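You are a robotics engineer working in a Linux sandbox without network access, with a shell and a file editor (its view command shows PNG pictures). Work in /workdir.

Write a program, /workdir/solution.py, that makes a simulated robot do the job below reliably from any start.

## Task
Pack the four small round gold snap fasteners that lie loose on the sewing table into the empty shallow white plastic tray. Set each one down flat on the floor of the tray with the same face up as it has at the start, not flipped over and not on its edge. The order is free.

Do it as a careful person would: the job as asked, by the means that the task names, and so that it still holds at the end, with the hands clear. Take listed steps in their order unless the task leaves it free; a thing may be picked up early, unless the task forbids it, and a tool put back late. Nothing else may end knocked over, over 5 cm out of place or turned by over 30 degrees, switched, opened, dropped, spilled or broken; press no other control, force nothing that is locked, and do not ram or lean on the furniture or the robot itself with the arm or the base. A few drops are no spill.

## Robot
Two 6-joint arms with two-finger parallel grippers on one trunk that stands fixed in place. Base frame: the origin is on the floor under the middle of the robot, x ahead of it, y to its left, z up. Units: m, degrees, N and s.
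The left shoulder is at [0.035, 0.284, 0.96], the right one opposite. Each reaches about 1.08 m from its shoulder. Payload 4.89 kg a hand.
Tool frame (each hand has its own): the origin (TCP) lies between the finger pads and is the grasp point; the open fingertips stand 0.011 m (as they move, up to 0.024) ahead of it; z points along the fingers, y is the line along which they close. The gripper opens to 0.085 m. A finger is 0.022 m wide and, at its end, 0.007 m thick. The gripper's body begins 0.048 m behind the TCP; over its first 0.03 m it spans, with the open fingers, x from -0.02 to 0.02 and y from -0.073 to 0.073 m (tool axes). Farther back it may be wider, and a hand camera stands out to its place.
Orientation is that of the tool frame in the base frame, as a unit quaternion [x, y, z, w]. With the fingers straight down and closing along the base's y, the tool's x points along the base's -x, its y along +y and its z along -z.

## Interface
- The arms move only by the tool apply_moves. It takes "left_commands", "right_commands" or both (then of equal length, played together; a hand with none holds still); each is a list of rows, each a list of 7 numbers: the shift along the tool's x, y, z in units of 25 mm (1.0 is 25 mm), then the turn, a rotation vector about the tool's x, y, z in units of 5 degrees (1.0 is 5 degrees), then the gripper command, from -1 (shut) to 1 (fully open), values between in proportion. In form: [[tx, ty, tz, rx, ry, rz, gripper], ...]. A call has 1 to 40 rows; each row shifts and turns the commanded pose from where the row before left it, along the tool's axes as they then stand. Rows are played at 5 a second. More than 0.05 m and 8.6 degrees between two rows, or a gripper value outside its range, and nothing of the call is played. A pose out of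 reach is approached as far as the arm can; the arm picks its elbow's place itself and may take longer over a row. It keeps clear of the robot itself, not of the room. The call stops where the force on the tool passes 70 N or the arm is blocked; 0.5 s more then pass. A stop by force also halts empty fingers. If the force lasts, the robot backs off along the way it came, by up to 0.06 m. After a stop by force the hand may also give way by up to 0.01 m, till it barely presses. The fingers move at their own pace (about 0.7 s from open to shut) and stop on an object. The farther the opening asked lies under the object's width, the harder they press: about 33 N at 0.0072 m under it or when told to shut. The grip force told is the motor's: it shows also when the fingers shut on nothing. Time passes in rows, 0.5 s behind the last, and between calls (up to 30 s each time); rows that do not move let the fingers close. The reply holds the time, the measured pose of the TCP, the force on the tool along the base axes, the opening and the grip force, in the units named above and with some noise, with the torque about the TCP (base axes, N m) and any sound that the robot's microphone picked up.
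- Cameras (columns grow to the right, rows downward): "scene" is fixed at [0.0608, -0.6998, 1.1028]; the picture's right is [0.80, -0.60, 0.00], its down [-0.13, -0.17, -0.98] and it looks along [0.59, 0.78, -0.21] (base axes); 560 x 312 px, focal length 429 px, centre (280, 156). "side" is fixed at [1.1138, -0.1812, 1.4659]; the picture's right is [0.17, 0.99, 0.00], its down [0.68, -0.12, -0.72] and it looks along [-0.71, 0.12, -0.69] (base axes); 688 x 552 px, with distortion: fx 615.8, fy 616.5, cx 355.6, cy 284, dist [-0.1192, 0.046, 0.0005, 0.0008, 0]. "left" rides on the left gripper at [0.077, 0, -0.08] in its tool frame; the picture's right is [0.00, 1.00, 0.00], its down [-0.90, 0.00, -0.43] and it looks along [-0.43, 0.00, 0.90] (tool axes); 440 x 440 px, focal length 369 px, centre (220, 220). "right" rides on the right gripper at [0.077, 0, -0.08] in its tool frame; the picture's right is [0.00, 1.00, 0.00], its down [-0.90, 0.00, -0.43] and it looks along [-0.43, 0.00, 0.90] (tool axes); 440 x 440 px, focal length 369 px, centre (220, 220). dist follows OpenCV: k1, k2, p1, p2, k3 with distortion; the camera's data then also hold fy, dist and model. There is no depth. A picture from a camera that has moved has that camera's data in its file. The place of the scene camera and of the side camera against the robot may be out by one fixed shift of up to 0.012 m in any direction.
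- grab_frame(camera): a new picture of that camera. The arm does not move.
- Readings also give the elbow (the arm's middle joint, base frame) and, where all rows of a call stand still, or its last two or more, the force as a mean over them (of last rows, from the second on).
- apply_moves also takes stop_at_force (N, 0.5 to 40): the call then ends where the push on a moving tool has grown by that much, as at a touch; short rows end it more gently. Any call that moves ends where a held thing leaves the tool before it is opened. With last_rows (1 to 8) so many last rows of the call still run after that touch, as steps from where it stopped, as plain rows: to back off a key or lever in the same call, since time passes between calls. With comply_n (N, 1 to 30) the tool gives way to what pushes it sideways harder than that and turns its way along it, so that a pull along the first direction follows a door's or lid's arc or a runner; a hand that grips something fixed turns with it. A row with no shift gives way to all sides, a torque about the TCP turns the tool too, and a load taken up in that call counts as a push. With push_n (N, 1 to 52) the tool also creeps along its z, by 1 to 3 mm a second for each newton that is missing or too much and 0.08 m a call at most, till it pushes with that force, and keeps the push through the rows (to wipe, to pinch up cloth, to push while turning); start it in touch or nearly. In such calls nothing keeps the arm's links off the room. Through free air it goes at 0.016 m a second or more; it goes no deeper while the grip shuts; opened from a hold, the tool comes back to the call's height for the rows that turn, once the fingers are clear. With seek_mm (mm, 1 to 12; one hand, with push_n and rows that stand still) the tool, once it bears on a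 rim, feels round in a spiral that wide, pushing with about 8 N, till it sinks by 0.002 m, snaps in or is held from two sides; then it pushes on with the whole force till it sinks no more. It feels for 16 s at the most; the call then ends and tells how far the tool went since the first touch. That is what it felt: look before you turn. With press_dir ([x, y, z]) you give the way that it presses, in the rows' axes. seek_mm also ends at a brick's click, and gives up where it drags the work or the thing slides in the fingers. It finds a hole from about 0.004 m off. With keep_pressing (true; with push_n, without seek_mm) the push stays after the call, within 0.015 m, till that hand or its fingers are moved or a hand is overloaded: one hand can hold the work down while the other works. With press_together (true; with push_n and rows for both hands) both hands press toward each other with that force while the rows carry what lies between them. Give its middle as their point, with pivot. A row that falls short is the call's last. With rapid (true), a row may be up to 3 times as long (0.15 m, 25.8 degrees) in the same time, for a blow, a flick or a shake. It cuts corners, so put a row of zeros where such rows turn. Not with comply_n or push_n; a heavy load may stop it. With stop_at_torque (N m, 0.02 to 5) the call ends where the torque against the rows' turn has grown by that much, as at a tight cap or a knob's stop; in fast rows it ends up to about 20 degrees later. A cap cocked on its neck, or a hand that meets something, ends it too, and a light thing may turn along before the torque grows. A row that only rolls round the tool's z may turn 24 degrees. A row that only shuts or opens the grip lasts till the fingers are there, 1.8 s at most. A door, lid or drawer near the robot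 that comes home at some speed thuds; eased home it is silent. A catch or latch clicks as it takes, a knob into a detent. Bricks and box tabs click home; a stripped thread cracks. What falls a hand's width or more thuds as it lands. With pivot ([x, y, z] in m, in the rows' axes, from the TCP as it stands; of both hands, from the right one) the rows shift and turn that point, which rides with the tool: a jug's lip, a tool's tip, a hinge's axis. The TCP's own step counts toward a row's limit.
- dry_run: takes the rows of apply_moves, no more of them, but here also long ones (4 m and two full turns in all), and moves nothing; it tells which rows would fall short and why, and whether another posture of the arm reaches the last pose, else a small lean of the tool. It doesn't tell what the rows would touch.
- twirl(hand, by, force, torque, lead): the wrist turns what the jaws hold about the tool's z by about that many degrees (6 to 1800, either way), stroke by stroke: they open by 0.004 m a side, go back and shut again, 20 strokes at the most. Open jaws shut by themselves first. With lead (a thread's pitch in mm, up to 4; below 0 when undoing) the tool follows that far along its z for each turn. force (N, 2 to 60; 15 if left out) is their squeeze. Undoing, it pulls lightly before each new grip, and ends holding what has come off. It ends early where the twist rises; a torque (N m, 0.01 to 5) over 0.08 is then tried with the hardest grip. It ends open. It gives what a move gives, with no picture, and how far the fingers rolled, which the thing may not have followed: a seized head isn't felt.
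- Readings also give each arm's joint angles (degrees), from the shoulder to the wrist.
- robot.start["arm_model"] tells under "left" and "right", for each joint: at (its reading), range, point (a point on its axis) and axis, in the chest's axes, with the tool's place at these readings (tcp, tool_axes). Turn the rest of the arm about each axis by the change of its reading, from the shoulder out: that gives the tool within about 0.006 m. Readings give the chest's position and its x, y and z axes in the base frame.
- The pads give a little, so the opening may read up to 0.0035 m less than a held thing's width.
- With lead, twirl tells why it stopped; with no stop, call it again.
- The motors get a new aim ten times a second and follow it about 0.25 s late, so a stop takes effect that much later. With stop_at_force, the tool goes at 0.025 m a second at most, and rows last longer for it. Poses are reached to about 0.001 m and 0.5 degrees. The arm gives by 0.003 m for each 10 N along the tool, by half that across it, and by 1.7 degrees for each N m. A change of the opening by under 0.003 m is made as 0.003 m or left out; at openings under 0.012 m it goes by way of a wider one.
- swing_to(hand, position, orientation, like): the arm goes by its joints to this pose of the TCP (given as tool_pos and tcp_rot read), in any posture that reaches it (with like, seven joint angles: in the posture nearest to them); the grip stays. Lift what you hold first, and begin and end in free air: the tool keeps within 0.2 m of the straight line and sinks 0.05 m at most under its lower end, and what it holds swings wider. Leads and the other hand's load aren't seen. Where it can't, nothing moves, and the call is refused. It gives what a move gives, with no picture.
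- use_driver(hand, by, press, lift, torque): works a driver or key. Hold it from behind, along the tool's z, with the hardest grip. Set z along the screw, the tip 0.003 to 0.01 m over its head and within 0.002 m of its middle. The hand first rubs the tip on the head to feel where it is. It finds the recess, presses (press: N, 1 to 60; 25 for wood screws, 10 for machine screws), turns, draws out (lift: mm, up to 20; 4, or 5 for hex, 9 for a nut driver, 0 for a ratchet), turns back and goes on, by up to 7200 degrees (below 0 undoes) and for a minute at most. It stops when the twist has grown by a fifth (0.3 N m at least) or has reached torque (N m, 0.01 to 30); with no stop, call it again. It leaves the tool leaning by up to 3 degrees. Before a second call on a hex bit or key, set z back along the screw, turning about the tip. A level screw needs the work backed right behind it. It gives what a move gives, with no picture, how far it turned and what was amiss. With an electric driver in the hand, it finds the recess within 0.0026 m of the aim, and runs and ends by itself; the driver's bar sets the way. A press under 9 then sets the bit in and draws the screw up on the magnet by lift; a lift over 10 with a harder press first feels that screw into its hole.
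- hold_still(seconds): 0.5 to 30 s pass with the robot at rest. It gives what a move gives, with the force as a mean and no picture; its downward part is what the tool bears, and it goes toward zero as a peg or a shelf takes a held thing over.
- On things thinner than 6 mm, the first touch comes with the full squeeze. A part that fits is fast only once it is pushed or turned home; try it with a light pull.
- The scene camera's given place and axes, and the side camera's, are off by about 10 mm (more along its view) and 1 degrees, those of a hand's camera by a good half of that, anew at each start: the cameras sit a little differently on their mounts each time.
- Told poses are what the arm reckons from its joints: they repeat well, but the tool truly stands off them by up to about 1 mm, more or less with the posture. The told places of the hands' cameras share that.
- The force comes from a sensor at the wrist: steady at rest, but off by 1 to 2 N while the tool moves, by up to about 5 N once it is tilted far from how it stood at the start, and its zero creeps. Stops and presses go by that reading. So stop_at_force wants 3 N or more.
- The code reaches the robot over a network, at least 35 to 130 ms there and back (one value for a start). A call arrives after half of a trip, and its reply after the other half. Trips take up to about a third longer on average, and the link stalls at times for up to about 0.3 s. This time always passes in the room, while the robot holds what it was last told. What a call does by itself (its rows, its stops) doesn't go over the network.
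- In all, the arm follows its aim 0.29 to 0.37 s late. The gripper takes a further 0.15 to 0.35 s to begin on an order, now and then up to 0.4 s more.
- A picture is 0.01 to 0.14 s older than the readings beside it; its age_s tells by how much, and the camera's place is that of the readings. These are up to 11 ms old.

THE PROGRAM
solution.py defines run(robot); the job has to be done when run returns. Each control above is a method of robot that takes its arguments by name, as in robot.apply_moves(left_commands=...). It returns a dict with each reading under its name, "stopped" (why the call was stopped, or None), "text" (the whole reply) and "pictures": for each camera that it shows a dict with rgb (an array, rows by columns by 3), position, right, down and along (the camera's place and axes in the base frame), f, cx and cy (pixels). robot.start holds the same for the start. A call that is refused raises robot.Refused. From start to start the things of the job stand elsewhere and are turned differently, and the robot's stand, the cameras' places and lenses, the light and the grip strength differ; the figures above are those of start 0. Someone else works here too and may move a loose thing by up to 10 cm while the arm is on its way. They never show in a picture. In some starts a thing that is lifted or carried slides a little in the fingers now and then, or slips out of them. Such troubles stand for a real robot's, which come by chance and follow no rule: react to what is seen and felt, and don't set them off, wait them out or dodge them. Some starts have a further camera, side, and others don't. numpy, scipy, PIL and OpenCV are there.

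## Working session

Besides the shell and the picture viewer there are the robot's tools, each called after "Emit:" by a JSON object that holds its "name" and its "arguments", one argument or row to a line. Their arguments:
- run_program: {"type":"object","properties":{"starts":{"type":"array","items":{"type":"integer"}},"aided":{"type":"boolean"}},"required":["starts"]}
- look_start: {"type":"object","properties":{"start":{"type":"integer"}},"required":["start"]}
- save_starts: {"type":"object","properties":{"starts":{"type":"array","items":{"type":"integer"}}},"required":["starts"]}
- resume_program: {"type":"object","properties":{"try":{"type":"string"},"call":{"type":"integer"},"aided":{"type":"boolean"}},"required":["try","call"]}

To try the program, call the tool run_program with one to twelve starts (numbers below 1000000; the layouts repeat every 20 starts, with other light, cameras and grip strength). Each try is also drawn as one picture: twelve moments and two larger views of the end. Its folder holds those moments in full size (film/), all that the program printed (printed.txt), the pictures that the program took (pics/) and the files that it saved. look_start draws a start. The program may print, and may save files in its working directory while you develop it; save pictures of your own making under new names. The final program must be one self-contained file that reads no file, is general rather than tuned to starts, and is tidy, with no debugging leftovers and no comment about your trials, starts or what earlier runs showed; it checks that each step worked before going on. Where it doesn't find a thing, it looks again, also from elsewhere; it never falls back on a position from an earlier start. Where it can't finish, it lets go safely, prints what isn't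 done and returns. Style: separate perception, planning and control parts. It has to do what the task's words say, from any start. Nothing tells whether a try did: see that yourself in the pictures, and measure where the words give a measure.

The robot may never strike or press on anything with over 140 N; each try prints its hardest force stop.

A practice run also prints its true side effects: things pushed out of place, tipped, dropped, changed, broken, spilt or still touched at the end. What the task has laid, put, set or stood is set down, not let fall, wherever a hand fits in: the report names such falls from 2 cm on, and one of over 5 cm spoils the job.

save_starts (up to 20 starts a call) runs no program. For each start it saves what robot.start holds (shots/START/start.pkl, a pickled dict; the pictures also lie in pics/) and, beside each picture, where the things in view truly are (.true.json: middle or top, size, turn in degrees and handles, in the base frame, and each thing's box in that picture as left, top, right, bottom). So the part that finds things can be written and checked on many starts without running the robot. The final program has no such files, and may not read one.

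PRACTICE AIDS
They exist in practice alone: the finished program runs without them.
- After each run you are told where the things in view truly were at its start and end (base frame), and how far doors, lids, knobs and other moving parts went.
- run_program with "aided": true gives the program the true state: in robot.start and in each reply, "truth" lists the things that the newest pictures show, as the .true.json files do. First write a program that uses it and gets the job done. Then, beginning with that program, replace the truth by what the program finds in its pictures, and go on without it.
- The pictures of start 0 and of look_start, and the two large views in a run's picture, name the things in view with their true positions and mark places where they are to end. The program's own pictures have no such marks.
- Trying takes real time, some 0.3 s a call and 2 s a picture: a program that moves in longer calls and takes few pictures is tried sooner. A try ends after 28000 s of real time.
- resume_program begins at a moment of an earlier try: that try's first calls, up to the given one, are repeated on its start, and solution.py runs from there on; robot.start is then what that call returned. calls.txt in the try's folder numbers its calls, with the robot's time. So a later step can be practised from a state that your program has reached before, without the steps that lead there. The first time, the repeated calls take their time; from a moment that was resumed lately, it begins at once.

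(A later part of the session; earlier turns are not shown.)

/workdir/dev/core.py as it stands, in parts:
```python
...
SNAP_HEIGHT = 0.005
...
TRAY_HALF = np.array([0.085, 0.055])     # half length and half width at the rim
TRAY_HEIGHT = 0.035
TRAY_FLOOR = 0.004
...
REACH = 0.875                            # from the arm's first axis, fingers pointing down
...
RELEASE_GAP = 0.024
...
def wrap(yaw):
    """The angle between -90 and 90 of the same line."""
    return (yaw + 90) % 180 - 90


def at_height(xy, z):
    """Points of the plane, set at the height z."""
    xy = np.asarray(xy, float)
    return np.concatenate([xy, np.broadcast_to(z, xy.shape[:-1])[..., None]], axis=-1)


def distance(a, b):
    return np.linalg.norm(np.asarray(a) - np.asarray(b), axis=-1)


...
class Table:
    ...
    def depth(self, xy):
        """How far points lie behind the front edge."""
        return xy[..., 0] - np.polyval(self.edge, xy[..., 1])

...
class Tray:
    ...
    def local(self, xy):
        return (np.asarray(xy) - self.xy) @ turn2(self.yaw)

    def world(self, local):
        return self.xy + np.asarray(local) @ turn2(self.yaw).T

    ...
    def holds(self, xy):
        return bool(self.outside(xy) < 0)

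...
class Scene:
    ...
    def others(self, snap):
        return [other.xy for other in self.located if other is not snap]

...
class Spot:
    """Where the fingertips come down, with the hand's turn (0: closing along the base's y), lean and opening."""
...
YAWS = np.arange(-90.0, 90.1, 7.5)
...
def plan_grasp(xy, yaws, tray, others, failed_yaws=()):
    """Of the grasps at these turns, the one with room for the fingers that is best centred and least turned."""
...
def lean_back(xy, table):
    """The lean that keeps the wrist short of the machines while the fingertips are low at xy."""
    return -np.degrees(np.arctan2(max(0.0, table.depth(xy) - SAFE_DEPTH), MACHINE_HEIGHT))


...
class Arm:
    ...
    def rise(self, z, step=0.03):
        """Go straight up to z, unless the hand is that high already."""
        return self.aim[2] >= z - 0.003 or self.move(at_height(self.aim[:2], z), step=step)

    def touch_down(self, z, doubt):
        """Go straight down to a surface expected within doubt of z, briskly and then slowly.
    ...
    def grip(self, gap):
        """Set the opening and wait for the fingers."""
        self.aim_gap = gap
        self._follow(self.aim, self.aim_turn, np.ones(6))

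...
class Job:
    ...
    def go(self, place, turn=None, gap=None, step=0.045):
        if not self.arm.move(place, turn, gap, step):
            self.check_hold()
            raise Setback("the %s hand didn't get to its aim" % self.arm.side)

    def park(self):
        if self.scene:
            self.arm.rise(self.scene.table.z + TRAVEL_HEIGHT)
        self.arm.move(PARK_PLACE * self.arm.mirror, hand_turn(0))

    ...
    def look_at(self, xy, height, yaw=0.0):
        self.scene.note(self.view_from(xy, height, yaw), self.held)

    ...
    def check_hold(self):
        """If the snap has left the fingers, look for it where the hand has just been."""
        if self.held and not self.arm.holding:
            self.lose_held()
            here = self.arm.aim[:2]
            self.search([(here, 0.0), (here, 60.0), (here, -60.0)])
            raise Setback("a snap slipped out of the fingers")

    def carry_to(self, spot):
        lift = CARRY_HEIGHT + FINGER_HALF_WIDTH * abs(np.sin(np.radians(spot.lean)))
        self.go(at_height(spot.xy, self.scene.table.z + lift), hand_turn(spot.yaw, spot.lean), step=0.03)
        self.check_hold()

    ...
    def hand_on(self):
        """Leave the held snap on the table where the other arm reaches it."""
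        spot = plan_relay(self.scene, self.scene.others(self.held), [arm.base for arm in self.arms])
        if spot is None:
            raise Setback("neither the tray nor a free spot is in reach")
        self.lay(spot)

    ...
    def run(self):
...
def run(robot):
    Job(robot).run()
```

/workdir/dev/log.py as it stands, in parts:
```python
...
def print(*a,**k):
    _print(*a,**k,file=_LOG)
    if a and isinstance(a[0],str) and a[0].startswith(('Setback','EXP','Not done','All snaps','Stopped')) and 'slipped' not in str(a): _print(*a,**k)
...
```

```bash
cd /workdir && sed -n 860,1400p dev/core.py
```

```text
class Setback(Exception):
    """A step didn't work; the job looks again and goes on from what it sees."""


NUMERIC_ERRORS = (ValueError, ArithmeticError, cv2.error)     # from pictures that show too little to fit


class Job:
    MAX_ROUNDS = 40
    MAX_SETBACKS = 7        # for one snap
    MAX_SEARCHES = len(SURVEY_SHIFTS) - 1

    def __init__(self, robot):
        self.robot = robot
        self.arms = [Arm(robot, side) for side in SIDES]
        self.arm = self.arms[-1]        # the arm at work; the other one is parked
        self.scene = None
        self.held = None
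        self.failed_grasps = []         # places and turns
        self.searches = 0

    # ---- moving and looking ----

    def go(self, place, turn=None, gap=None, step=0.045):
        if not self.arm.move(place, turn, gap, step):
            self.check_hold()
            raise Setback("the %s hand didn't get to its aim" % self.arm.side)

    def park(self):
        if self.scene:
            self.arm.rise(self.scene.table.z + TRAVEL_HEIGHT)
        self.arm.move(PARK_PLACE * self.arm.mirror, hand_turn(0))

    def use(self, arm):
        if arm is not self.arm:
            self.park()
            self.arm = arm

    def nearest_arm(self, xy):
        if distance(xy, self.arm.base) < REACH - 0.08:
            return self.arm
        return min(self.arms, key=lambda arm: distance(xy, arm.base))

    def survey(self):
        """Pictures of the whole table from above; both arms end parked."""
        for arm in self.arms:
            arm.move(PARK_PLACE * arm.mirror, hand_turn(0), FULL_GAP)
        views = []
        for arm in self.arms:
            for place in SURVEY_PLACES[::-1]:
                arm.move((place + SURVEY_SHIFTS[self.searches]) * arm.mirror)
                views.append(arm.look())
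            arm.move(PARK_PLACE * arm.mirror)
        return views

    def view_from(self, xy, height, yaw=0.0):
        """A picture from above xy, reached without sweeping low over the table."""
        arm, table = self.arm, self.scene.table
        place = plan_viewpoint(xy, height + 0.02 * (not table.felt), table, arm.base)
        if not arm.rise(table.z + min(height, CLOSE_HEIGHT if distance(arm.aim[:2], place[:2]) < 0.1 else 0.09)):
            self.check_hold()
        self.go(place, hand_turn(yaw, tilt=lean_back(place[:2], table)), None if self.held else PICK_GAP)
        return arm.look()

    def look_at(self, xy, height, yaw=0.0):
        self.scene.note(self.view_from(xy, height, yaw), self.held)

    def look_at_tray(self, height=OVERVIEW_HEIGHT):
        """Measure the tray and see what lies in it, following it if it has been moved."""
        scene = self.scene
        for extra in (0.0, 0.0, 0.06, 0.06):
            view = self.view_from(scene.tray.xy - [0.02, 0.0], height + extra)
            tray = find_tray(view, scene.table.z)
            if tray:
                scene.note_tray(tray)
            if tray and tray.seen > 0.55 and tray.support > 0.8:
                scene.note(view, self.held)
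                return
        raise Setback("the tray isn't where it was")

    def sight(self, snap, height, yaw):
        """See a snap again from right above it; beside a wall of the tray, with the camera over it."""
        before = snap.xy
        by_wall = abs(self.scene.tray.outside(before)) < WALL_SHADOW
        view = self.view_from(before + by_wall * CAMERA_OFFSET * heading(yaw), height, yaw)
        self.scene.note(view)
        if snap.seen.view is not view:
            snap.located = snap.packed = False
        if not snap.located or distance(snap.xy, before) > 0.03:
            raise Setback("a snap isn't where it was")
        return snap.seen

    def search(self, places):
        """Look at these places, with these turns of the hand, until no snap is missing."""
        for xy, yaw in places:
            if len(self.scene.located) >= SNAP_COUNT and not any(
                    snap.fallen and not snap.located for snap in self.scene.snaps):
                return
            self.use(self.nearest_arm(xy))
            self.look_at(xy, TRAVEL_HEIGHT, yaw)

    def examine(self, snap, approach=True):
        """A snap's attitude, seen from close by; from three sides in the tray or where one view leaves a doubt."""
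        mount = self.arm.mount
        track = [self.sight(snap, TRAVEL_HEIGHT, 0.0)] if approach else []
        yaw = self.grasp(snap, snap.xy).yaw if approach else self.yaw()
        close = [self.sight(snap, CLOSE_HEIGHT, yaw)]
        attitude = find_attitude(close, snap.face)
        plain = attitude.face == STUD_UP and attitude.misfit < 0.16 and attitude.relief > 0.16
        if not plain or not mount.known or self.scene.tray.holds(snap.xy):
            turns = [turn for turn in yaw + np.array([-120, -60, 60, 120]) if abs(turn) <= 100]
            close += [self.sight(snap, CLOSE_HEIGHT, turn) for turn in sorted(turns, key=lambda t: abs(t - yaw))[:2]]
            attitude = find_attitude(close, snap.face)
        track += close
        clear = all(seen.whole and seen.height == track[0].height for seen in track) and not snap.seen.on_rim
        if approach and clear and attitude.face == STUD_UP and not (mount.known and snap.fallen):
            if not mount.learn(track):
                raise Setback("a snap moved while it was looked at")
            attitude = find_attitude(close, snap.face)
        snap.face = attitude.face
        if snap.first_face is None:
            snap.first_face = STUD_UP if attitude.face == ON_EDGE or snap.fallen else attitude.face
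        return attitude

    def yaw(self):
        x, y, _ = self.arm.aim_turn.apply([0, 1, 0])
        return float(np.degrees(np.arctan2(-x, y)))

    # ---- handling ----

    def pick(self, snap, spot, least_width=2 * SNAP_RADIUS, grip_height=0.001):
        """Feel for the surface beside a snap, grip it grip_height above that and lift it."""
        arm, scene = self.arm, self.scene
        xy = snap.xy
        self.failed_grasps.append((xy, spot.yaw))
        self.go(at_height(spot.xy, arm.aim[2]), hand_turn(spot.yaw, spot.lean), spot.gap)
        surface = snap.seen.z - OUTLINE_HEIGHT
        touch = arm.touch_down(surface, 0.010 if scene.table.felt else 0.035)
        if touch is None or touch > surface + (0.003 if scene.table.felt else 0.03):
            raise Setback("the fingers didn't come down beside the snap")
        if not snap.seen.on_rim and (not scene.table.felt or touch < surface - 0.003):
            scene.table.z += touch - surface
            scene.table.felt = True
            for each in self.arms:
                each.mount.refit()
        self.go(arm.aim + [0, 0, grip_height])
        arm.grip(0.0)
        if not least_width - 0.003 < arm.gap < 2 * SNAP_RADIUS + 0.003:
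            arm.grip(spot.gap)
            raise Setback("the fingers didn't shut on the snap")
        self.failed_grasps.pop()
        self.held, snap.located, snap.packed = snap, False, False
        arm.rise(scene.table.z + CARRY_HEIGHT + arm.overhang, 0.012)
        self.check_hold()

    def drag(self, snap, xy):
        """Rest one fingertip on a hemmed-in snap and draw it to where the fingers fit round it."""
        arm, scene = self.arm, self.scene
        spot, pull = plan_drag(xy, scene.tray, scene.others(snap))
        self.go(at_height(spot.xy, arm.aim[2]), hand_turn(spot.yaw), spot.gap)
        touch = arm.touch_down(snap.seen.z + SNAP_RADIUS, 0.011)
        if touch is None or touch > snap.seen.z + 2 * SNAP_RADIUS + 0.003:
            raise Setback("the finger didn't come down on the snap")
        snap.fallen, snap.face = True, None
        arm.slide(pull)
        snap.located = False
        self.find_again(snap, xy + pull, 0.0)
        if distance(snap.xy, xy) < 0.005:
            raise Setback("the snap didn't follow the finger")

    def find_again(self, snap, xy, yaw):
        """Lift the hand off a snap that it has left at xy and see where it lies."""
        self.arm.rise(self.scene.table.z + CLOSE_HEIGHT, 0.015)
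        view = self.view_from(xy, CLOSE_HEIGHT, yaw)
        self.scene.expect(snap, view, xy)
        self.scene.note(view)
        if not snap.located:
            self.search([(xy, 0.0), (xy, 60.0), (xy, -60.0)])
            raise Setback("the snap isn't where it was left")

    def lose_held(self):
        self.held.fallen, self.held.face = True, None
        self.held = None

    def check_hold(self):
        """If the snap has left the fingers, look for it where the hand has just been."""
        if self.held and not self.arm.holding:
            self.lose_held()
            here = self.arm.aim[:2]
            self.search([(here, 0.0), (here, 60.0), (here, -60.0)])
            raise Setback("a snap slipped out of the fingers")

    def carry_to(self, spot):
        lift = CARRY_HEIGHT + FINGER_HALF_WIDTH * abs(np.sin(np.radians(spot.lean)))
        self.go(at_height(spot.xy, self.scene.table.z + lift), hand_turn(spot.yaw, spot.lean), step=0.03)
        self.check_hold()

    def set_down(self):
        """Lower the held snap onto the surface under it and let go. False, still holding, if it meets another."""
        arm, snap = self.arm, self.held
        surface = self.scene.surface(arm.aim[:2])
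        touch = arm.touch_down(surface, 0.008)
        self.check_hold()
        if touch is None or touch > surface + 0.010:
            arm.rise(self.scene.table.z + CARRY_HEIGHT + arm.overhang)
            self.check_hold()
            return False
        arm.grip(RELEASE_GAP)
        self.held, snap.fallen = None, False
        self.find_again(snap, arm.aim[:2], self.yaw())
        return True

    def put_in_tray(self):
        """Carry the held snap over a free spot of the tray, make sure of the tray and set it down."""
        scene = self.scene
        for _ in range(5):
            spot = plan_place(scene.tray, scene.others(self.held), self.arm.base)
            if spot is None:
                return self.hand_on()
            self.carry_to(spot)
            view = self.arm.look()
            tray = fit_tray(view, scene.tray, scene.table.z)
            if tray.seen > 0.15 and tray.support > 0.7 and tray.weakest > 0.5 and scene.note_tray(tray):
                scene.note(view, self.held)
                room = room_for_fingers(spot.xy, spot.yaw, RELEASE_GAP, tray, scene.others(self.held))[0]
                if not tray.holds(spot.xy) or room < min(spot.room, 0.012) - 0.004:
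                    continue
                if self.set_down():
                    return
            self.look_at_tray(TRAY_VIEW_HEIGHT)
        raise Setback("no sure spot was found in the tray")

    def hand_on(self):
        """Leave the held snap on the table where the other arm reaches it."""
        spot = plan_relay(self.scene, self.scene.others(self.held), [arm.base for arm in self.arms])
        if spot is None:
            raise Setback("neither the tray nor a free spot is in reach")
        self.lay(spot)

    def lay(self, spot):
        self.carry_to(spot)
        if not self.set_down():
            raise Setback("the snap didn't come down on the table")

    def grasp(self, snap, xy, yaw=None):
        """The best grasp of a snap at xy, at any turn of the hand or at the given one."""
        tray, others = self.scene.tray, self.scene.others(snap)
        if snap.seen.on_rim:
            on_long_wall = np.argmax(np.abs(tray.local(xy)) - TRAY_HALF)
            return Spot(xy, wrap(tray.yaw + 90 * on_long_wall))
        failed = [turn for place, turn in self.failed_grasps if distance(place, xy) < 0.015]
        yaws = wrap(tray.yaw + YAWS) if yaw is None else np.array([yaw])
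        lean = lean_back(xy, self.scene.table)
        if lean > -3 or yaw is not None:
            return plan_grasp(xy, yaws, tray, others, failed)
        spot = plan_grasp(xy, yaws[np.abs(yaws) <= 30], tray, others, failed)
        return replace(spot, xy=xy + 0.005 * heading(spot.yaw), lean=lean)

    def fits(self, spot):
        """Whether the fingers have room at a grasp; each one that failed there asks for more."""
        failures = sum(distance(place, spot.xy) < 0.015 for place, _ in self.failed_grasps)
        return spot.room >= LEAST_ROOM + 0.003 * failures

    def turn_over(self, snap, attitude):
        """Bring a fallen snap a step nearer to its first face: from its back to its edge, from there flat."""
        scene, base = self.scene, self.arm.base
        place = plan_turning_place(attitude.xy, scene, scene.others(snap), base)
        if place is None:
            raise Setback("there is no room to turn a snap over")
        spot = Spot(place, 0.0)
        if attitude.face == ON_EDGE:
            by_rim = self.grasp(snap, attitude.xy, wrap(attitude.stud_yaw))
            if self.fits(by_rim):
                self.pick(snap, by_rim, SNAP_HEIGHT, 0.0035)
                stud_ahead = heading(by_rim.yaw) @ heading(attitude.stud_yaw) > 0
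                lean = LEAN_DOWN if stud_ahead == (snap.first_face == STUD_UP) else 45.0
                spot = Spot(place, roomy_yaw(place, base, lean), lean)
            else:
                self.pick(snap, self.grasp(snap, attitude.xy), SNAP_HEIGHT)
        elif distance(place, attitude.xy) > 0.015:
            self.pick(snap, self.grasp(snap, attitude.xy))
        else:
            yaw = roomy_yaw(place, base, LEAN_UP)
            corner = FINGER_HALF_WIDTH * np.cos(np.radians(LEAN_UP)) + 0.0007
            self.go(self.arm.aim, hand_turn(yaw))
            self.pick(snap, Spot(attitude.xy - corner * heading(yaw), yaw, LEAN_UP), grip_height=0.0006)
            spot = Spot(place, yaw, LEAN_DOWN)
        snap.face = None
        self.carry_to(replace(spot, lean=0.0))
        self.lay(spot)

    def lies_right(self, snap, attitude):
        """Whether a snap lies by itself, flat on the tray's floor and with its first face up."""
        alone = all(distance(other, attitude.xy) > 1.9 * SNAP_RADIUS for other in self.scene.others(snap))
        flat = attitude.misfit < FLAT_MISFIT or not snap.fallen
        return self.scene.in_tray(snap) and attitude.face == snap.first_face and alone and flat

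    def advance(self, snap):
        """Take one snap a step further: into the tray if it lies right, else toward lying right."""
        attitude = self.examine(snap)
        spot = self.grasp(snap, attitude.xy)
        if self.lies_right(snap, attitude) and not (snap.fallen and spot.room > 0.005 and self.fits(spot)):
            snap.packed = True
        elif not self.fits(spot):
            self.drag(snap, attitude.xy)
        elif attitude.face != snap.first_face:
            self.turn_over(snap, attitude)
        else:
            self.pick(snap, spot)
            self.put_in_tray()
            if self.scene.in_tray(snap):
                snap.packed = self.lies_right(snap, self.examine(snap, approach=False))
                self.look_at_tray()

    # ---- the order of work ----

    def arm_for(self, snap):
        """The arm that reaches the snap and has the shortest stretch to it and to the tray."""
        def stretch(arm):
            to_snap, to_tray = distance(snap.xy, arm.base), distance(self.scene.tray.xy, arm.base)
            return to_snap > REACH - 0.015, max(to_snap, to_tray - 0.02) - 0.04 * (arm is self.arm)
        return min(self.arms, key=stretch)

    def next_snap(self):
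        waiting = [snap for snap in self.scene.located
                   if snap not in self.scene.packed and snap.setbacks < self.MAX_SETBACKS]
        return min(waiting, default=None, key=lambda snap: (
            snap.setbacks // 3, not (snap.seen.whole or snap.fallen), self.arm_for(snap) is not self.arm,
            -self.scene.tray.outside(snap.xy)))

    def unstack(self):
        """Lift a missing snap off a packed one whose outline shows that it isn't alone. False if there is none."""
        lost = [snap for snap in self.scene.snaps if not snap.located]
        for snap in self.scene.packed if lost else []:
            self.use(self.arm_for(snap))
            attitude = self.examine(snap)
            if attitude.misfit > FLAT_MISFIT:
                lost[0].seen = snap.seen
                self.pick(lost[0], self.grasp(snap, attitude.xy), SNAP_HEIGHT, SNAP_HEIGHT + 0.0007)
                self.put_in_tray()
                return True
        return False

    def look_everywhere(self):
        """Look for what is missing: on the packed snaps, from above at new places, then from low down."""
        self.searches += 1
        if self.searches % 2 and self.scene.tray and self.unstack():
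            return
        self.park()
        self.scene.note_survey(self.survey())
        if self.scene.tray:
            self.search(plan_search(self.scene))

    def let_go(self):
        """Set a snap that is still held down on the nearest free part of the table."""
        arm, scene = self.arm, self.scene
        if self.held and arm.holding:
            places = free_places(scene, scene.others(self.held), 0.05)
            places = places[distance(places, arm.base) < REACH]
            arm.rise(scene.table.z + CARRY_HEIGHT + arm.overhang)
            if len(places):
                arm.move(at_height(places[distance(places, arm.aim[:2]).argmin()], arm.aim[2]), step=0.03)
            arm.touch_down(scene.table.z, 0.008)
        if self.held:
            arm.grip(RELEASE_GAP)
            self.lose_held()

    def work(self):
        for _ in range(self.MAX_ROUNDS):
            snap = self.next_snap() if self.scene.tray else None
            if len(self.scene.packed) >= SNAP_COUNT or not (snap or self.searches < self.MAX_SEARCHES):
                return
            try:
                if snap:
                    self.use(self.arm_for(snap))
                    if (snap.setbacks or snap.fallen) and self.scene.tray.outside(snap.xy) < 0.15:
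                        self.look_at_tray()
                    self.advance(snap)
                else:
                    self.look_everywhere()
            except (Setback, self.robot.Refused, *NUMERIC_ERRORS) as setback:
                print("Setback:", setback)
                self.let_go()
                if snap:
                    snap.setbacks += 1

    def find_scene(self):
        """Survey the table, again from other places if it isn't made out."""
        views = [arm.view(self.robot.start) for arm in self.arms]
        while self.searches <= self.MAX_SEARCHES:
            views += self.survey()
            try:
                return Scene(views)
            except NUMERIC_ERRORS:
                self.searches += 1
        return None

    def run(self):
        try:
            self.scene = self.find_scene()
            if self.scene:
                self.work()
            self.park()
        except self.robot.Refused as refusal:
            print("Stopped:", refusal)
        missing = SNAP_COUNT - len(self.scene.packed if self.scene else [])
        print("All snaps lie in the tray." if missing <= 0 else "Not done: %d of the snaps aren't packed." % missing)


def run(robot):
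    Job(robot).run()
```

Emit:
{"name": "run_program", "arguments": {
  "starts": [100,101,102]
}}

```text
start 100: the program ran to its end; ended at 260 s after 144 calls; force stops 0; side effects: none; picture: runs/018_start100/film.png
truly, at the start (base frame, m): snap fastener middle [0.569, -0.06, 0.802], turned 83.0 degrees; pod tray top [0.649, -0.21, 0.804], turned 131.0 degrees; snap fastener middle [0.591, -0.343, 0.802], turned 0.0 degrees; snap fastener middle [0.683, 0.109, 0.802], turned 3.0 degrees; snap fastener middle [0.552, 0.162, 0.802], turned 24.0 degrees; pod tray middle [0.649, -0.21, 0.817], turned 131.0 degrees; little wreath middle [0.884, -0.384, 0.811], turned 88.0 degrees; pincushion middle [0.862, 0.157, 0.831], turned 88.0 degrees; snap press lever middle [0.927, -0.096, 1.08], turned to -0.0 degrees (shut 0.0, open 40.0)
truly, at the end (base frame, m): snap fastener middle [0.652, -0.242, 0.806], turned 97.0 degrees; pod tray top [0.649, -0.21, 0.804], turned 131.0 degrees; snap fastener middle [0.616, -0.201, 0.806], turned 33.0 degrees; snap fastener middle [0.645, -0.178, 0.806], turned 30.0 degrees; snap fastener middle [0.68, -0.224, 0.806], turned 52.0 degrees
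truly, parts that move: snap press lever turns from 0 (shut) to 40 (open) degrees: -0 at the start, -0 to -0 on the way, -0 at the end; sewing machine power switch slides from 0 (shut) to 18 (open) mm: 0 at the start, 0 to 0 on the way, 0 at the end; snap press ram slides from 0 (shut) to 60 (open) mm: -0 at the start, -0 to -0 on the way, -0 at the end
Setback: a snap isn't where it was
All snaps lie in the tray.

start 101: the program ran to its end; ended at 240 s after 126 calls; force stops 0; side effects: none; picture: runs/018_start101/film.png
truly, at the start (base frame, m): snap fastener middle [0.717, -0.337, 0.802], turned 141.0 degrees; pod tray top [0.685, -0.011, 0.804], turned 73.0 degrees; snap fastener middle [0.684, -0.404, 0.802], turned -28.0 degrees; snap fastener middle [0.65, 0.128, 0.802], turned -32.0 degrees; snap fastener middle [0.743, 0.349, 0.802], turned 31.0 degrees; pod tray middle [0.685, -0.011, 0.817], turned 73.0 degrees; little wreath middle [0.859, -0.338, 0.811], turned 87.0 degrees; gift bow middle [0.813, -0.466, 0.811], turned 87.0 degrees; pincushion middle [0.847, 0.203, 0.831], turned 87.0 degrees; leather tab middle [0.852, 0.103, 0.801], turned 177.0 degrees; snap press lever middle [0.907, -0.05, 1.08], turned to -0.0 degrees (shut 0.0, open 40.0); snap press ram middle [0.924, -0.051, 0.938], slid to -0.0 (shut 0.0, open 0.06); sewing machine stitch length dial middle [0.974, 0.227, 1.015], turned to 60.0 degrees (shut 0.0, open 120.0); quilted coaster middle [0.87, 0.352, 0.802], turned 87.0 degrees; sewing machine power switch middle [0.942, 0.248, 0.838], slid to 0.0 (shut 0.0, open 0.018)
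truly, at the end (base frame, m): snap fastener middle [0.675, 0.02, 0.806], turned 136.0 degrees; pod tray top [0.685, -0.011, 0.804], turned 73.0 degrees; snap fastener middle [0.719, 0.003, 0.806], turned -31.0 degrees; snap fastener middle [0.658, -0.031, 0.806], turned -7.0 degrees; snap fastener middle [0.693, -0.041, 0.806], turned 25.0 degrees; gift bow middle [0.813, -0.466, 0.811], turned 87.0 degrees
truly, parts that move: snap press lever turns from 0 (shut) to 40 (open) degrees: -0 at the start, -0 to -0 on the way, -0 at the end; snap press ram slides from 0 (shut) to 60 (open) mm: -0 at the start, -0 to -0 on the way, -0 at the end; sewing machine stitch length dial turns from 0 (shut) to 120 (open) degrees: 60 at the start, 60 to 60 on the way, 60 at the end; sewing machine power switch slides from 0 (shut) to 18 (open) mm: 0 at the start, 0 to 0 on the way, 0 at the end; glue gun stand switch slides from 0 (shut) to 18 (open) mm: 0 at the start, 0 to 0 on the way, 0 at the end; sewing machine hand wheel turns from 0 (shut) to 360 (open) degrees: -0 at the start, -0 to -0 on the way, -0 at the end
All snaps lie in the tray.

start 102: the program ran to its end; ended at 243 s after 127 calls; force stops 0; side effects: none; picture: runs/018_start102/film.png
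truly, at the start (base frame, m): snap fastener middle [0.514, -0.092, 0.802], turned 25.0 degrees; pod tray top [0.509, 0.021, 0.804], turned -87.0 degrees; snap fastener middle [0.648, -0.222, 0.802], turned -110.0 degrees; snap fastener middle [0.575, 0.452, 0.802], turned 50.0 degrees; snap fastener middle [0.611, 0.225, 0.802], turned 65.0 degrees; sewing machine stitch length dial middle [0.864, 0.367, 1.015], turned to 60.0 degrees (shut 0.0, open 120.0); thread spool middle [0.918, 0.473, 1.096], turned 96.0 degrees; pincushion middle [0.742, 0.325, 0.831], turned 96.0 degrees; sewing machine run button middle [0.868, 0.368, 0.91], slid to -0.0 (shut 0.0, open 0.004); sewing machine hand wheel middle [0.934, 0.311, 1.015], turned to -0.0 degrees (shut 0.0, open 360.0); sewing machine power switch middle [0.828, 0.384, 0.838], slid to 0.0 (shut 0.0, open 0.018); quilted coaster middle [0.742, 0.476, 0.802], turned 96.0 degrees; pod tray middle [0.509, 0.021, 0.817], turned -87.0 degrees; snap press lever middle [0.839, 0.083, 1.08], turned to -0.0 degrees (shut 0.0, open 40.0); little wreath middle [0.834, -0.209, 0.811], turned 96.0 degrees; leather tab middle [0.761, 0.226, 0.801], turned -174.0 degrees
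truly, at the end (base frame, m): snap fastener middle [0.489, 0.047, 0.806], turned 115.0 degrees; pod tray top [0.509, 0.021, 0.804], turned -87.0 degrees; snap fastener middle [0.521, 0.047, 0.806], turned -113.0 degrees; snap fastener middle [0.526, -0.005, 0.806], turned 47.0 degrees; snap fastener middle [0.489, -0.007, 0.806], turned 79.0 degrees; quilted coaster middle [0.742, 0.476, 0.802], turned 96.0 degrees; quilted coaster middle [0.728, 0.615, 0.802], turned 96.0 degrees; sewing machine stitch length dial middle [0.864, 0.367, 1.015], turned to 60.0 degrees (shut 0.0, open 120.0); thimble middle [0.683, 0.711, 0.811], turned 96.0 degrees; thread spool middle [0.918, 0.473, 1.096], turned 96.0 degrees; pincushion middle [0.742, 0.325, 0.831], turned 96.0 degrees; sewing machine needle bar middle [0.9, 0.612, 0.937], slid to 0.0 (shut 0.0, open 0.025)
truly, parts that move: sewing machine stitch length dial turns from 0 (shut) to 120 (open) degrees: 60 at the start, 60 to 60 on the way, 60 at the end; sewing machine run button slides from 0 (shut) to 4 (open) mm: -0 at the start, -0 to -0 on the way, -0 at the end; sewing machine hand wheel turns from 0 (shut) to 360 (open) degrees: -0 at the start, -0 to -0 on the way, -0 at the end; sewing machine power switch slides from 0 (shut) to 18 (open) mm: 0 at the start, 0 to 0 on the way, 0 at the end; snap press lever turns from 0 (shut) to 40 (open) degrees: -0 at the start, -0 to -0 on the way, -0 at the end; snap press ram slides from 0 (shut) to 60 (open) mm: -0 at the start, -0 to -0 on the way, -0 at the end; glue gun stand switch slides from 0 (shut) to 18 (open) mm: 0 at the start, 0 to 0 on the way, 0 at the end; sewing machine needle bar slides from 0 (shut) to 25 (open) mm: 0 at the start, 0 to 0 on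 the way, 0 at the end
All snaps lie in the tray.
```

```bash
cd /workdir && cat dev/log.py && cat dev/exp_drop.py && cat dev/ev.py && ls dev runs | head -100
```

```text
# ---------------- development logging ----------------
import pickle as _pickle, sys as _sys
_LOG=open('log.txt','w',buffering=1); _print=print
def print(*a,**k):
    _print(*a,**k,file=_LOG)
    if a and isinstance(a[0],str) and a[0].startswith(('Setback','EXP','Not done','All snaps','Stopped')) and 'slipped' not in str(a): _print(*a,**k)
class _Spy:
    def __init__(self, robot):
        self.r=robot; self.start=robot.start; self.Refused=robot.Refused; self.n=0; self.log=[]; self.job=None; self.truth=None
    def __getattr__(self, name):
        fn=getattr(self.r,name)
        def call(**kw):
            out=fn(**kw); self.n+=1
            if name=='grab_frame':
                side=kw['camera']; arm=[a for a in self.job.arms if a.side==side][0]
                tr=[t for t in (out.get('truth') or []) if t['name'] in('snap fastener','pod tray') and 'centre' in t]
                self.truth=tr
                st=[]; f=_sys._getframe(1)
                while f and len(st)<7: st.append(f.f_code.co_name); f=f.f_back
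                st=[s for s in st if s not in('look','view_from','<listcomp>','w')]
                sc=self.job.scene
                self.log.append(dict(n=self.n,side=side,pic=dict(out['pictures'][side],rgb=cv2.imencode('.png',np.asarray(out['pictures'][side]['rgb'],np.uint8))[1]),truth=tr,gap=arm.gap,err=arm.mount.error.copy(),known=arm.mount.known,tips=arm.tips,turn=arm.turn.as_quat(),table_z=sc.table.z if sc else None,edge=sc.table.edge if sc else None,tray=(sc.tray.xy,sc.tray.yaw) if sc and sc.tray else None,stack=['']+st))
                print(self.n,'look',side,st[:3],' '.join('%s(%.3f,%.3f,%.3f t%d)'%(t['name'][0],*t['centre'],t['tilt']) for t in tr))
            elif name!='dry_run':
                side='left' if 'left_commands' in kw else 'right'
                extra=[l for l in out['text'].split('\n') if not l.startswith(('left','right','clock','chest','stopped'))]
                print(self.n,out['clock'],side,len(kw.get(side+'_commands',[])),out[side+'_tool_pos'],'gap',out[side+'_finger_gap'],out[side+'_grasp_force'],'F',out[side+'_ft_force'],(out['stopped'] or '')[:70],[e[:200] for e in extra] or '')
            return out
        return call
def _trace(name):
    fn=globals()[name]
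    def w(*a,**k):
        out=fn(*a,**k)
        if _sys._getframe(1).f_code.co_name!='find_tray': print('   ',name,'->',out)
        return out
    globals()[name]=w
Sighting.__repr__=lambda s:'S(%.4f,%.4f c%.2f%s)'%(*s.xy,s.cover,' RIM'*s.on_rim)
Tray.__repr__=lambda s:'Tray(%.4f,%.4f %.1f seen %.2f sup %.2f weak %.2f)'%(*s.xy,s.yaw,s.seen,s.support,s.weakest)
Spot.__repr__=lambda s:'Spot(%.4f,%.4f yaw %.1f lean %.0f gap %.3f room %.4f)'%(*s.xy,s.yaw,s.lean,s.gap,s.room)
Attitude.__repr__=lambda s:'Att(%s %.4f,%.4f stud %.0f misfit %.3f relief %.3f)'%(s.face,*s.xy,s.stud_yaw,s.misfit,s.relief)
for _n in ('find_tray','fit_tray','plan_grasp','plan_drag','plan_place','plan_relay','find_snaps','find_attitude','plan_turning_place'): _trace(_n)
np.set_printoptions(precision=4,suppress=True,legacy='1.25')
def run(robot):
    spy=_Spy(robot); job=Job(spy); spy.job=job
    try: (dev_main(job) if 'dev_main' in globals() else job.run())
    finally:
        _pickle.dump(spy.log,open('looks.pkl','wb'))
        print('table',job.scene.table.z,job.scene.table.edge,'mounts',[(a.mount.error[:3]*1000,np.degrees(a.mount.error[3:])) for a in job.arms])

# forced drops: the fingers are opened at carrying height near the tray
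def dev_main(job):
    rng=np.random.default_rng(int(abs(job.robot.start['pictures']['left']['rgb'].astype(int).sum()))%100000+EXP_SEED)
    orig=job.put_in_tray; state=dict(n=0)
    def status(tag):
        print('EXP',tag,' '.join('(%d,%d z%d t%d)'%(*np.round(1000*job.scene.tray.local(t['centre'][:2])),round(1000*t['centre'][2])-800,t['tilt']) for t in job.robot.truth if t['name'][0]=='s' and job.scene.tray.outside(np.array(t['centre'][:2]))<0.03))
    def put():
        if state['n']<EXP_DROPS and rng.random()<0.8:
            state['n']+=1
            tray=job.scene.tray; inside=[o for o in job.scene.others(job.held) if tray.holds(o)]
            for _ in range(50):
                kind=rng.choice(EXP_KINDS); sign=rng.choice([-1,1],2)
                if kind=='corner': loc=sign*(TRAY_HALF-0.013)
                elif kind=='wall': loc=rng.uniform(-1,1,2)*(TRAY_HALF-0.013); k=rng.integers(2); loc[k]=sign[k]*(TRAY_HALF[k]-0.008)
                elif kind=='rim': loc=rng.uniform(-1,1,2)*(TRAY_HALF-0.013); k=rng.integers(2); loc[k]=sign[k]*(TRAY_HALF[k]-0.002)
                elif kind=='snap' and inside: loc=tray.local(inside[rng.integers(len(inside))])+rng.uniform(-0.007,0.007,2)
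                else: loc=rng.uniform(-1,1,2)*(TRAY_HALF-0.013)
                xy=tray.world(loc)
                if distance(xy,job.arm.base)<REACH-0.03: break
            lean=0 if kind=='rim' else rng.choice([0,rng.uniform(-30,45)])
            job.carry_to(Spot(xy,rng.uniform(-60,60),lean))
            job.arm.grip(0.022); job.arm.grip(0.0)
            try: job.check_hold()
            finally: status('drop '+kind)
        orig()
    job.put_in_tray=put
    job.run()
    job.look_at(job.scene.tray.xy,0.17)
    status('end')
    job.park()
EXP_DROPS=3; EXP_SEED=1; EXP_KINDS=['corner','corner','wall','rim','snap']
"""events of runs: truth changes between looks, stops, setbacks, final tilts"""
import sys,re,numpy as np
for d in sys.argv[1:]:
    print('==',d); prev=None; last=None
    for line in open(d+'/log.txt'):
        m=re.match(r'(\d+) look (\w+) (\[.*?\]) ?(.*)',line)
        if m:
            tr=re.findall(r'(\w)\(([-\d.]+),([-\d.]+),([-\d.]+) t(\d+)\)',m.group(4))
            if not tr: print('  ',m.group(1),'no truth'); continue
            cur=[(a,np.array([float(x),float(y),float(z)]),int(t)) for a,x,y,z,t in tr]; last=m.group(4)
            if prev and len(prev)==len(cur):
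                for k,(p,c) in enumerate(zip(prev,cur)):
                    if np.linalg.norm(p[1]-c[1])>0.0015 or p[2]!=c[2]:
                        if c[0]=='p' or (c[1][2]<0.84 and not (p[1][2]>0.84 and 'set_down' in m.group(3) and c[2]==0)):
                            print('  ',m.group(1),m.group(3),c[0],k,p[1],p[2],'->',c[1],c[2])
            prev=cur
        elif line.startswith('Setback') or 'left the tool' in line or 'blocked' in line or 'short' in line: print('  ',line.strip()[:170])
    print('   last:',last)
dev:
core.py
core_v1.py
core_v2.py
core_v3.py
core_v4.py
core_v5.py
ev.py
evalp.py
exp_drop.py
exp_probe.py
exp_roll.py
ik.py
log.py
off.py
rel3.pkl
show.py
t1.py
t10.py
t11.py
t2.py
t3.py
t4.py
t5.py
t6.py
t7.py
t8.py
t9.py

runs:
002_start0
003_start0
003_start1
003_start2
003_start3
004_start2
004_start3
005_start2
005_start5
005_start6
005_start7
006_start0
006_start1
006_start3
006_start4
006_start6
006_start8
007_start10
007_start11
007_start12
007_start13
007_start14
007_start9
008_start15
008_start16
008_start17
008_start18
008_start19
008_start22
009_start41
009_start43
010_start0
010_start15
010_start4
010_start9
011_start1
011_start15
011_start4
011_start9
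012_start4
013_start0
013_start4
014_start11
014_start4
015_start4
016_start13
016_start18
016_start2
016_start7
016_start9
017_start2
017_start9
018_start100
018_start101
018_start102
```

```bash
cd /workdir && cat > dev/exp_place.py <<'EOF'

# staged states: a snap is laid on the rim, on another one, far back or at the hand-over place
def dev_main(job):
    rng=np.random.default_rng(int(abs(job.robot.start['pictures']['left']['rgb'].astype(int).sum()))%100000+EXP_SEED)
    orig=job.put_in_tray; todo=list(EXP_KINDS)
    def status(tag):
        print('EXP',tag,' '.join('(%d,%d z%d t%d)'%(*np.round(1000*job.scene.tray.local(t['centre'][:2])),round(1000*t['centre'][2])-800,t['tilt']) for t in job.robot.truth if t['name'][0]=='s'))
    def put():
        tray=job.scene.tray; inside=[o for o in job.scene.others(job.held) if tray.holds(o)]
        table=job.scene.table; arm=job.arm
        kinds=[k for k in todo if k!='stack' or inside]
        if not kinds: return orig()
        kind=kinds[0]; todo.remove(kind)
        if kind=='relay':
            job.hand_on(); status('relay'); return
        if kind=='rim':
            for _ in range(50):
                sign=rng.choice([-1,1],2)
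                loc=rng.uniform(-1,1,2)*(TRAY_HALF-0.025); k=rng.integers(2); loc[k]=sign[k]*(TRAY_HALF[k]-0.002)
                xy=tray.world(loc)
                if distance(xy,arm.base)<REACH-0.03: break
            job.carry_to(Spot(xy,wrap(tray.yaw+90*k))); arm.touch_down(table.z+TRAY_HEIGHT,0.006)
        elif kind=='stack':
            xy=min(inside,key=lambda o:distance(o,arm.base))
            job.carry_to(Spot(xy,plan_grasp(xy,YAWS,tray,[o for o in inside if o is not xy]).yaw))
            job.go(at_height(xy,table.z+TRAY_FLOOR+SNAP_HEIGHT+0.0018),step=0.004)
        elif kind=='deep':
            d=table.depth(table.GRID)
            pl=table.GRID[(table.room>0.035)&(d>EXP_DEPTH-0.01)&(d<EXP_DEPTH+0.01)]
            pl=pl[distance(pl,arm.base)<REACH-0.02]
            if not len(pl): print('EXP no deep place'); return orig()
            xy=pl[distance(pl,arm.aim[:2]).argmin()]
            job.carry_to(Spot(xy,0.0,lean_back(xy,table))); arm.touch_down(table.z,0.008)
        arm.grip(RELEASE_GAP); arm.rise(table.z+0.06,0.01); arm.grip(0.0)
        try: job.check_hold()
        finally: status(kind)
    job.put_in_tray=put
    job.run()
    job.look_at(job.scene.tray.xy,0.17)
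    status('end')
    job.park()
EXP_SEED=1; EXP_KINDS=['rim','deep','relay','stack']; EXP_DEPTH=0.33
EOF
cat dev/core.py dev/log.py dev/exp_place.py > solution.py; python3 -c "import solution"
```

```text
(no output)
```

Emit:
{"name": "run_program", "arguments": {
  "starts": [2,0,9],
  "aided": true
}}

```text
start 2: the program ran to its end; ended at 747 s after 381 calls; force stops 0; side effects: snap on the floor; picture: runs/019_start2/film.png
truly, at the start (base frame, m): snap fastener middle [0.514, -0.092, 0.802], turned 25.0 degrees; pod tray top [0.509, 0.021, 0.804], turned -87.0 degrees; snap fastener middle [0.648, -0.222, 0.802], turned -110.0 degrees; snap fastener middle [0.575, 0.452, 0.802], turned 50.0 degrees; snap fastener middle [0.611, 0.225, 0.802], turned 65.0 degrees; pod tray middle [0.509, 0.021, 0.817], turned -87.0 degrees; pincushion middle [0.742, 0.325, 0.831], turned 96.0 degrees; leather tab middle [0.761, 0.227, 0.801], turned -174.0 degrees; sewing machine stitch length dial middle [0.863, 0.367, 1.015], turned to 60.0 degrees (shut 0.0, open 120.0); snap press lever middle [0.839, 0.083, 1.08], turned to -0.0 degrees (shut 0.0, open 40.0); sewing machine power switch middle [0.828, 0.384, 0.838], slid to 0.0 (shut 0.0, open 0.018); quilted coaster middle [0.742, 0.476, 0.802], turned 96.0 degrees; snap press ram middle [0.856, 0.085, 0.938], slid to -0.0 (shut 0.0, open 0.06); sewing machine hand wheel middle [0.934, 0.311, 1.015], turned to -0.0 degrees (shut 0.0, open 360.0); little wreath middle [0.834, -0.208, 0.811], turned 96.0 degrees; sewing machine middle [0.914, 0.513, 0.943], turned -84.0 degrees
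truly, at the end (base frame, m): snap fastener middle [0.781, -0.135, 0.802], turned 24.0 degrees; pod tray top [0.509, 0.021, 0.804], turned -87.0 degrees; snap fastener middle [0.903, 0.191, 0.002], turned -17.0 degrees; snap fastener middle [0.525, 0.048, 0.806], turned 41.0 degrees; snap fastener middle [0.525, -0.005, 0.806], turned 66.0 degrees; quilted coaster middle [0.742, 0.476, 0.802], turned 96.0 degrees; quilted coaster middle [0.728, 0.615, 0.802], turned 96.0 degrees; sewing machine stitch length dial middle [0.863, 0.367, 1.015], turned to 60.0 degrees (shut 0.0, open 120.0); thimble middle [0.683, 0.711, 0.811], turned 96.0 degrees; pincushion middle [0.742, 0.325, 0.831], turned 96.0 degrees
truly, parts that move: sewing machine stitch length dial turns from 0 (shut) to 120 (open) degrees: 60 at the start, 60 to 60 on the way, 60 at the end; snap press lever turns from 0 (shut) to 40 (open) degrees: -0 at the start, -0 to -0 on the way, -0 at the end; sewing machine power switch slides from 0 (shut) to 18 (open) mm: 0 at the start, 0 to 0 on the way, 0 at the end; snap press ram slides from 0 (shut) to 60 (open) mm: -0 at the start, -0 to -0 on the way, -0 at the end; sewing machine hand wheel turns from 0 (shut) to 360 (open) degrees: -0 at the start, -0 to -0 on the way, -0 at the end; glue gun stand switch slides from 0 (shut) to 18 (open) mm: 0 at the start, 0 to 0 on the way, 0 at the end; sewing machine bobbin slide plate slides from 0 (shut) to 40 (open) mm: 0 at the start, 0 to 0 on the way, 0 at the end; sewing machine presser foot slides from 0 (shut) to 7 (open) mm: -0 at the start, -0 to -0 on the way, -0 at the end
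EXP rim (117,2 z2 t0) (-149,403 z-798 t0) (-424,87 z2 t0) (-196,113 z2 t0)
Setback: a snap isn't where it was
EXP deep (169,266 z2 t0) (-150,405 z-798 t0) (-427,91 z2 t0) (-199,115 z2 t0)
Setback: the fingers didn't come down beside the snap
EXP relay (169,266 z2 t0) (-150,405 z-798 t0) (26,123 z2 t0) (-199,115 z2 t0)
EXP stack (167,266 z2 t0) (-153,404 z-798 t0) (27,19 z11 t0) (26,17 z6 t0)
Setback: the fingers didn't come down beside the snap
Setback: the fingers didn't come down beside the snap
Setback: the fingers didn't come down beside the snap
Setback: the fingers didn't come down beside the snap
Setback: the right hand didn't get to its aim
Setback: the right hand didn't get to its aim
Not done: 2 of the snaps aren't packed.
EXP end (170,265 z2 t0) (-149,405 z-798 t0) (-27,19 z6 t0) (26,16 z6 t0)

start 0: the program ran to its end; ended at 550 s after 292 calls; force stops 0; side effects: none; picture: runs/019_start0/film.png
truly, at the start (base frame, m): snap fastener middle [0.569, -0.06, 0.802], turned 83.0 degrees; pod tray top [0.649, -0.21, 0.804], turned 131.0 degrees; snap fastener middle [0.591, -0.343, 0.802], turned 0.0 degrees; snap fastener middle [0.683, 0.109, 0.802], turned 3.0 degrees; snap fastener middle [0.552, 0.161, 0.802], turned 24.0 degrees; pincushion middle [0.862, 0.156, 0.831], turned 88.0 degrees; pod tray middle [0.649, -0.21, 0.817], turned 131.0 degrees; sewing machine stitch length dial middle [0.988, 0.182, 1.015], turned to 60.0 degrees (shut 0.0, open 120.0); leather tab middle [0.869, 0.056, 0.801], turned 178.0 degrees; quilted coaster middle [0.882, 0.306, 0.802], turned 88.0 degrees; sewing machine power switch middle [0.956, 0.203, 0.838], slid to 0.0 (shut 0.0, open 0.018); snap press lever middle [0.927, -0.096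, 1.08], turned to -0.0 degrees (shut 0.0, open 40.0); sewing machine hand wheel middle [1.051, 0.117, 1.015], turned to -0.0 degrees (shut 0.0, open 360.0); snap press ram middle [0.944, -0.097, 0.938], slid to -0.0 (shut 0.0, open 0.06); thread spool middle [1.056, 0.28, 1.096], turned 88.0 degrees; quilted coaster middle [0.886, 0.446, 0.802], turned 88.0 degrees
truly, at the end (base frame, m): snap fastener middle [0.617, -0.202, 0.806], turned 101.0 degrees; pod tray top [0.649, -0.21, 0.804], turned 131.0 degrees; snap fastener middle [0.646, -0.178, 0.806], turned 29.0 degrees; snap fastener middle [0.681, -0.219, 0.806], turned 39.0 degrees; snap fastener middle [0.653, -0.243, 0.806], turned -137.0 degrees
truly, parts that move: sewing machine stitch length dial turns from 0 (shut) to 120 (open) degrees: 60 at the start, 60 to 60 on the way, 60 at the end; sewing machine power switch slides from 0 (shut) to 18 (open) mm: 0 at the start, 0 to 0 on the way, 0 at the end; snap press lever turns from 0 (shut) to 40 (open) degrees: -0 at the start, -0 to -0 on the way, -0 at the end; sewing machine hand wheel turns from 0 (shut) to 360 (open) degrees: -0 at the start, -0 to -0 on the way, -0 at the end; snap press ram slides from 0 (shut) to 60 (open) mm: -0 at the start, -0 to -0 on the way, -0 at the end; glue gun stand switch slides from 0 (shut) to 18 (open) mm: 0 at the start, 0 to 0 on the way, 0 at the end
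EXP rim 
EXP deep 
EXP relay 
EXP stack 
Setback: the snap isn't where it was left
Setback: the snap isn't where it was left
All snaps lie in the tray.
EXP end (-29,-18 z6 t0) (-28,19 z6 t0) (26,19 z6 t0) (26,-18 z6 t0)

start 9: the program ran to its end; ended at 564 s after 298 calls; force stops 0; side effects: none; picture: runs/019_start9/film.png
truly, at the start (base frame, m): snap fastener middle [0.563, -0.113, 0.802], turned -107.0 degrees; pod tray top [0.67, 0.047, 0.804], turned 128.0 degrees; snap fastener middle [0.71, -0.221, 0.802], turned -44.0 degrees; snap fastener middle [0.488, 0.22, 0.802], turned -161.0 degrees; snap fastener middle [0.707, 0.328, 0.802], turned 119.0 degrees; sewing machine stitch length dial middle [0.914, 0.354, 1.015], turned to 60.0 degrees (shut 0.0, open 120.0); pincushion middle [0.792, 0.313, 0.831], turned 95.0 degrees; sewing machine run button middle [0.919, 0.354, 0.91], slid to -0.0 (shut 0.0, open 0.004); pod tray middle [0.67, 0.047, 0.817], turned 128.0 degrees; sewing machine power switch middle [0.879, 0.371, 0.838], slid to 0.0 (shut 0.0, open 0.018); quilted coaster middle [0.794, 0.464, 0.802], turned 95.0 degrees; sewing machine hand wheel middle [0.984, 0.297, 1.015], turned to -0.0 degrees (shut 0.0, open 360.0); leather tab middle [0.811, 0.214, 0.801], turned -175.0 degrees; snap press lever middle [0.887, 0.07, 1.08], turned to -0.0 degrees (shut 0.0, open 40.0); little wreath middle [0.88, -0.221, 0.811], turned 95.0 degrees; sewing machine middle [0.966, 0.499, 0.943], turned -85.0 degrees
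truly, at the end (base frame, m): snap fastener middle [0.675, 0.084, 0.806], turned -90.0 degrees; pod tray top [0.681, 0.052, 0.804], turned 128.0 degrees; snap fastener middle [0.676, 0.015, 0.806], turned -75.0 degrees; snap fastener middle [0.71, 0.043, 0.806], turned -133.0 degrees; snap fastener middle [0.655, 0.064, 0.806], turned 45.0 degrees; quilted coaster middle [0.794, 0.464, 0.802], turned 95.0 degrees
truly, parts that move: sewing machine stitch length dial turns from 0 (shut) to 120 (open) degrees: 60 at the start, 60 to 60 on the way, 60 at the end; sewing machine run button slides from 0 (shut) to 4 (open) mm: -0 at the start, -0 to -0 on the way, -0 at the end; sewing machine power switch slides from 0 (shut) to 18 (open) mm: 0 at the start, 0 to 0 on the way, 0 at the end; sewing machine hand wheel turns from 0 (shut) to 360 (open) degrees: -0 at the start, -0 to -0 on the way, -0 at the end; snap press lever turns from 0 (shut) to 40 (open) degrees: -0 at the start, -0 to -0 on the way, -0 at the end; snap press ram slides from 0 (shut) to 60 (open) mm: -0 at the start, -0 to -0 on the way, -0 at the end; glue gun stand switch slides from 0 (shut) to 18 (open) mm: 0 at the start, 0 to 0 on the way, 0 at the end; glue gun trigger slides from 0 (shut) to 12 (open) mm: -0 at the start, -0 to -0 on the way, -0 at the end
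EXP rim (51,-183 z2 t0) (1,-54 z37 t0) (-257,-37 z2 t0) (-207,202 z2 t0)
EXP deep (184,38 z2 t0) (1,-54 z37 t0) (-257,-37 z2 t0) (-207,202 z2 t0)
Setback: the snap isn't where it was left
Setback: the left hand didn't get to its aim
Setback: the snap isn't where it was left
All snaps lie in the tray.
EXP end (-28,16 z6 t0) (27,-26 z6 t0) (26,18 z6 t0) (-25,-12 z6 t0)
```

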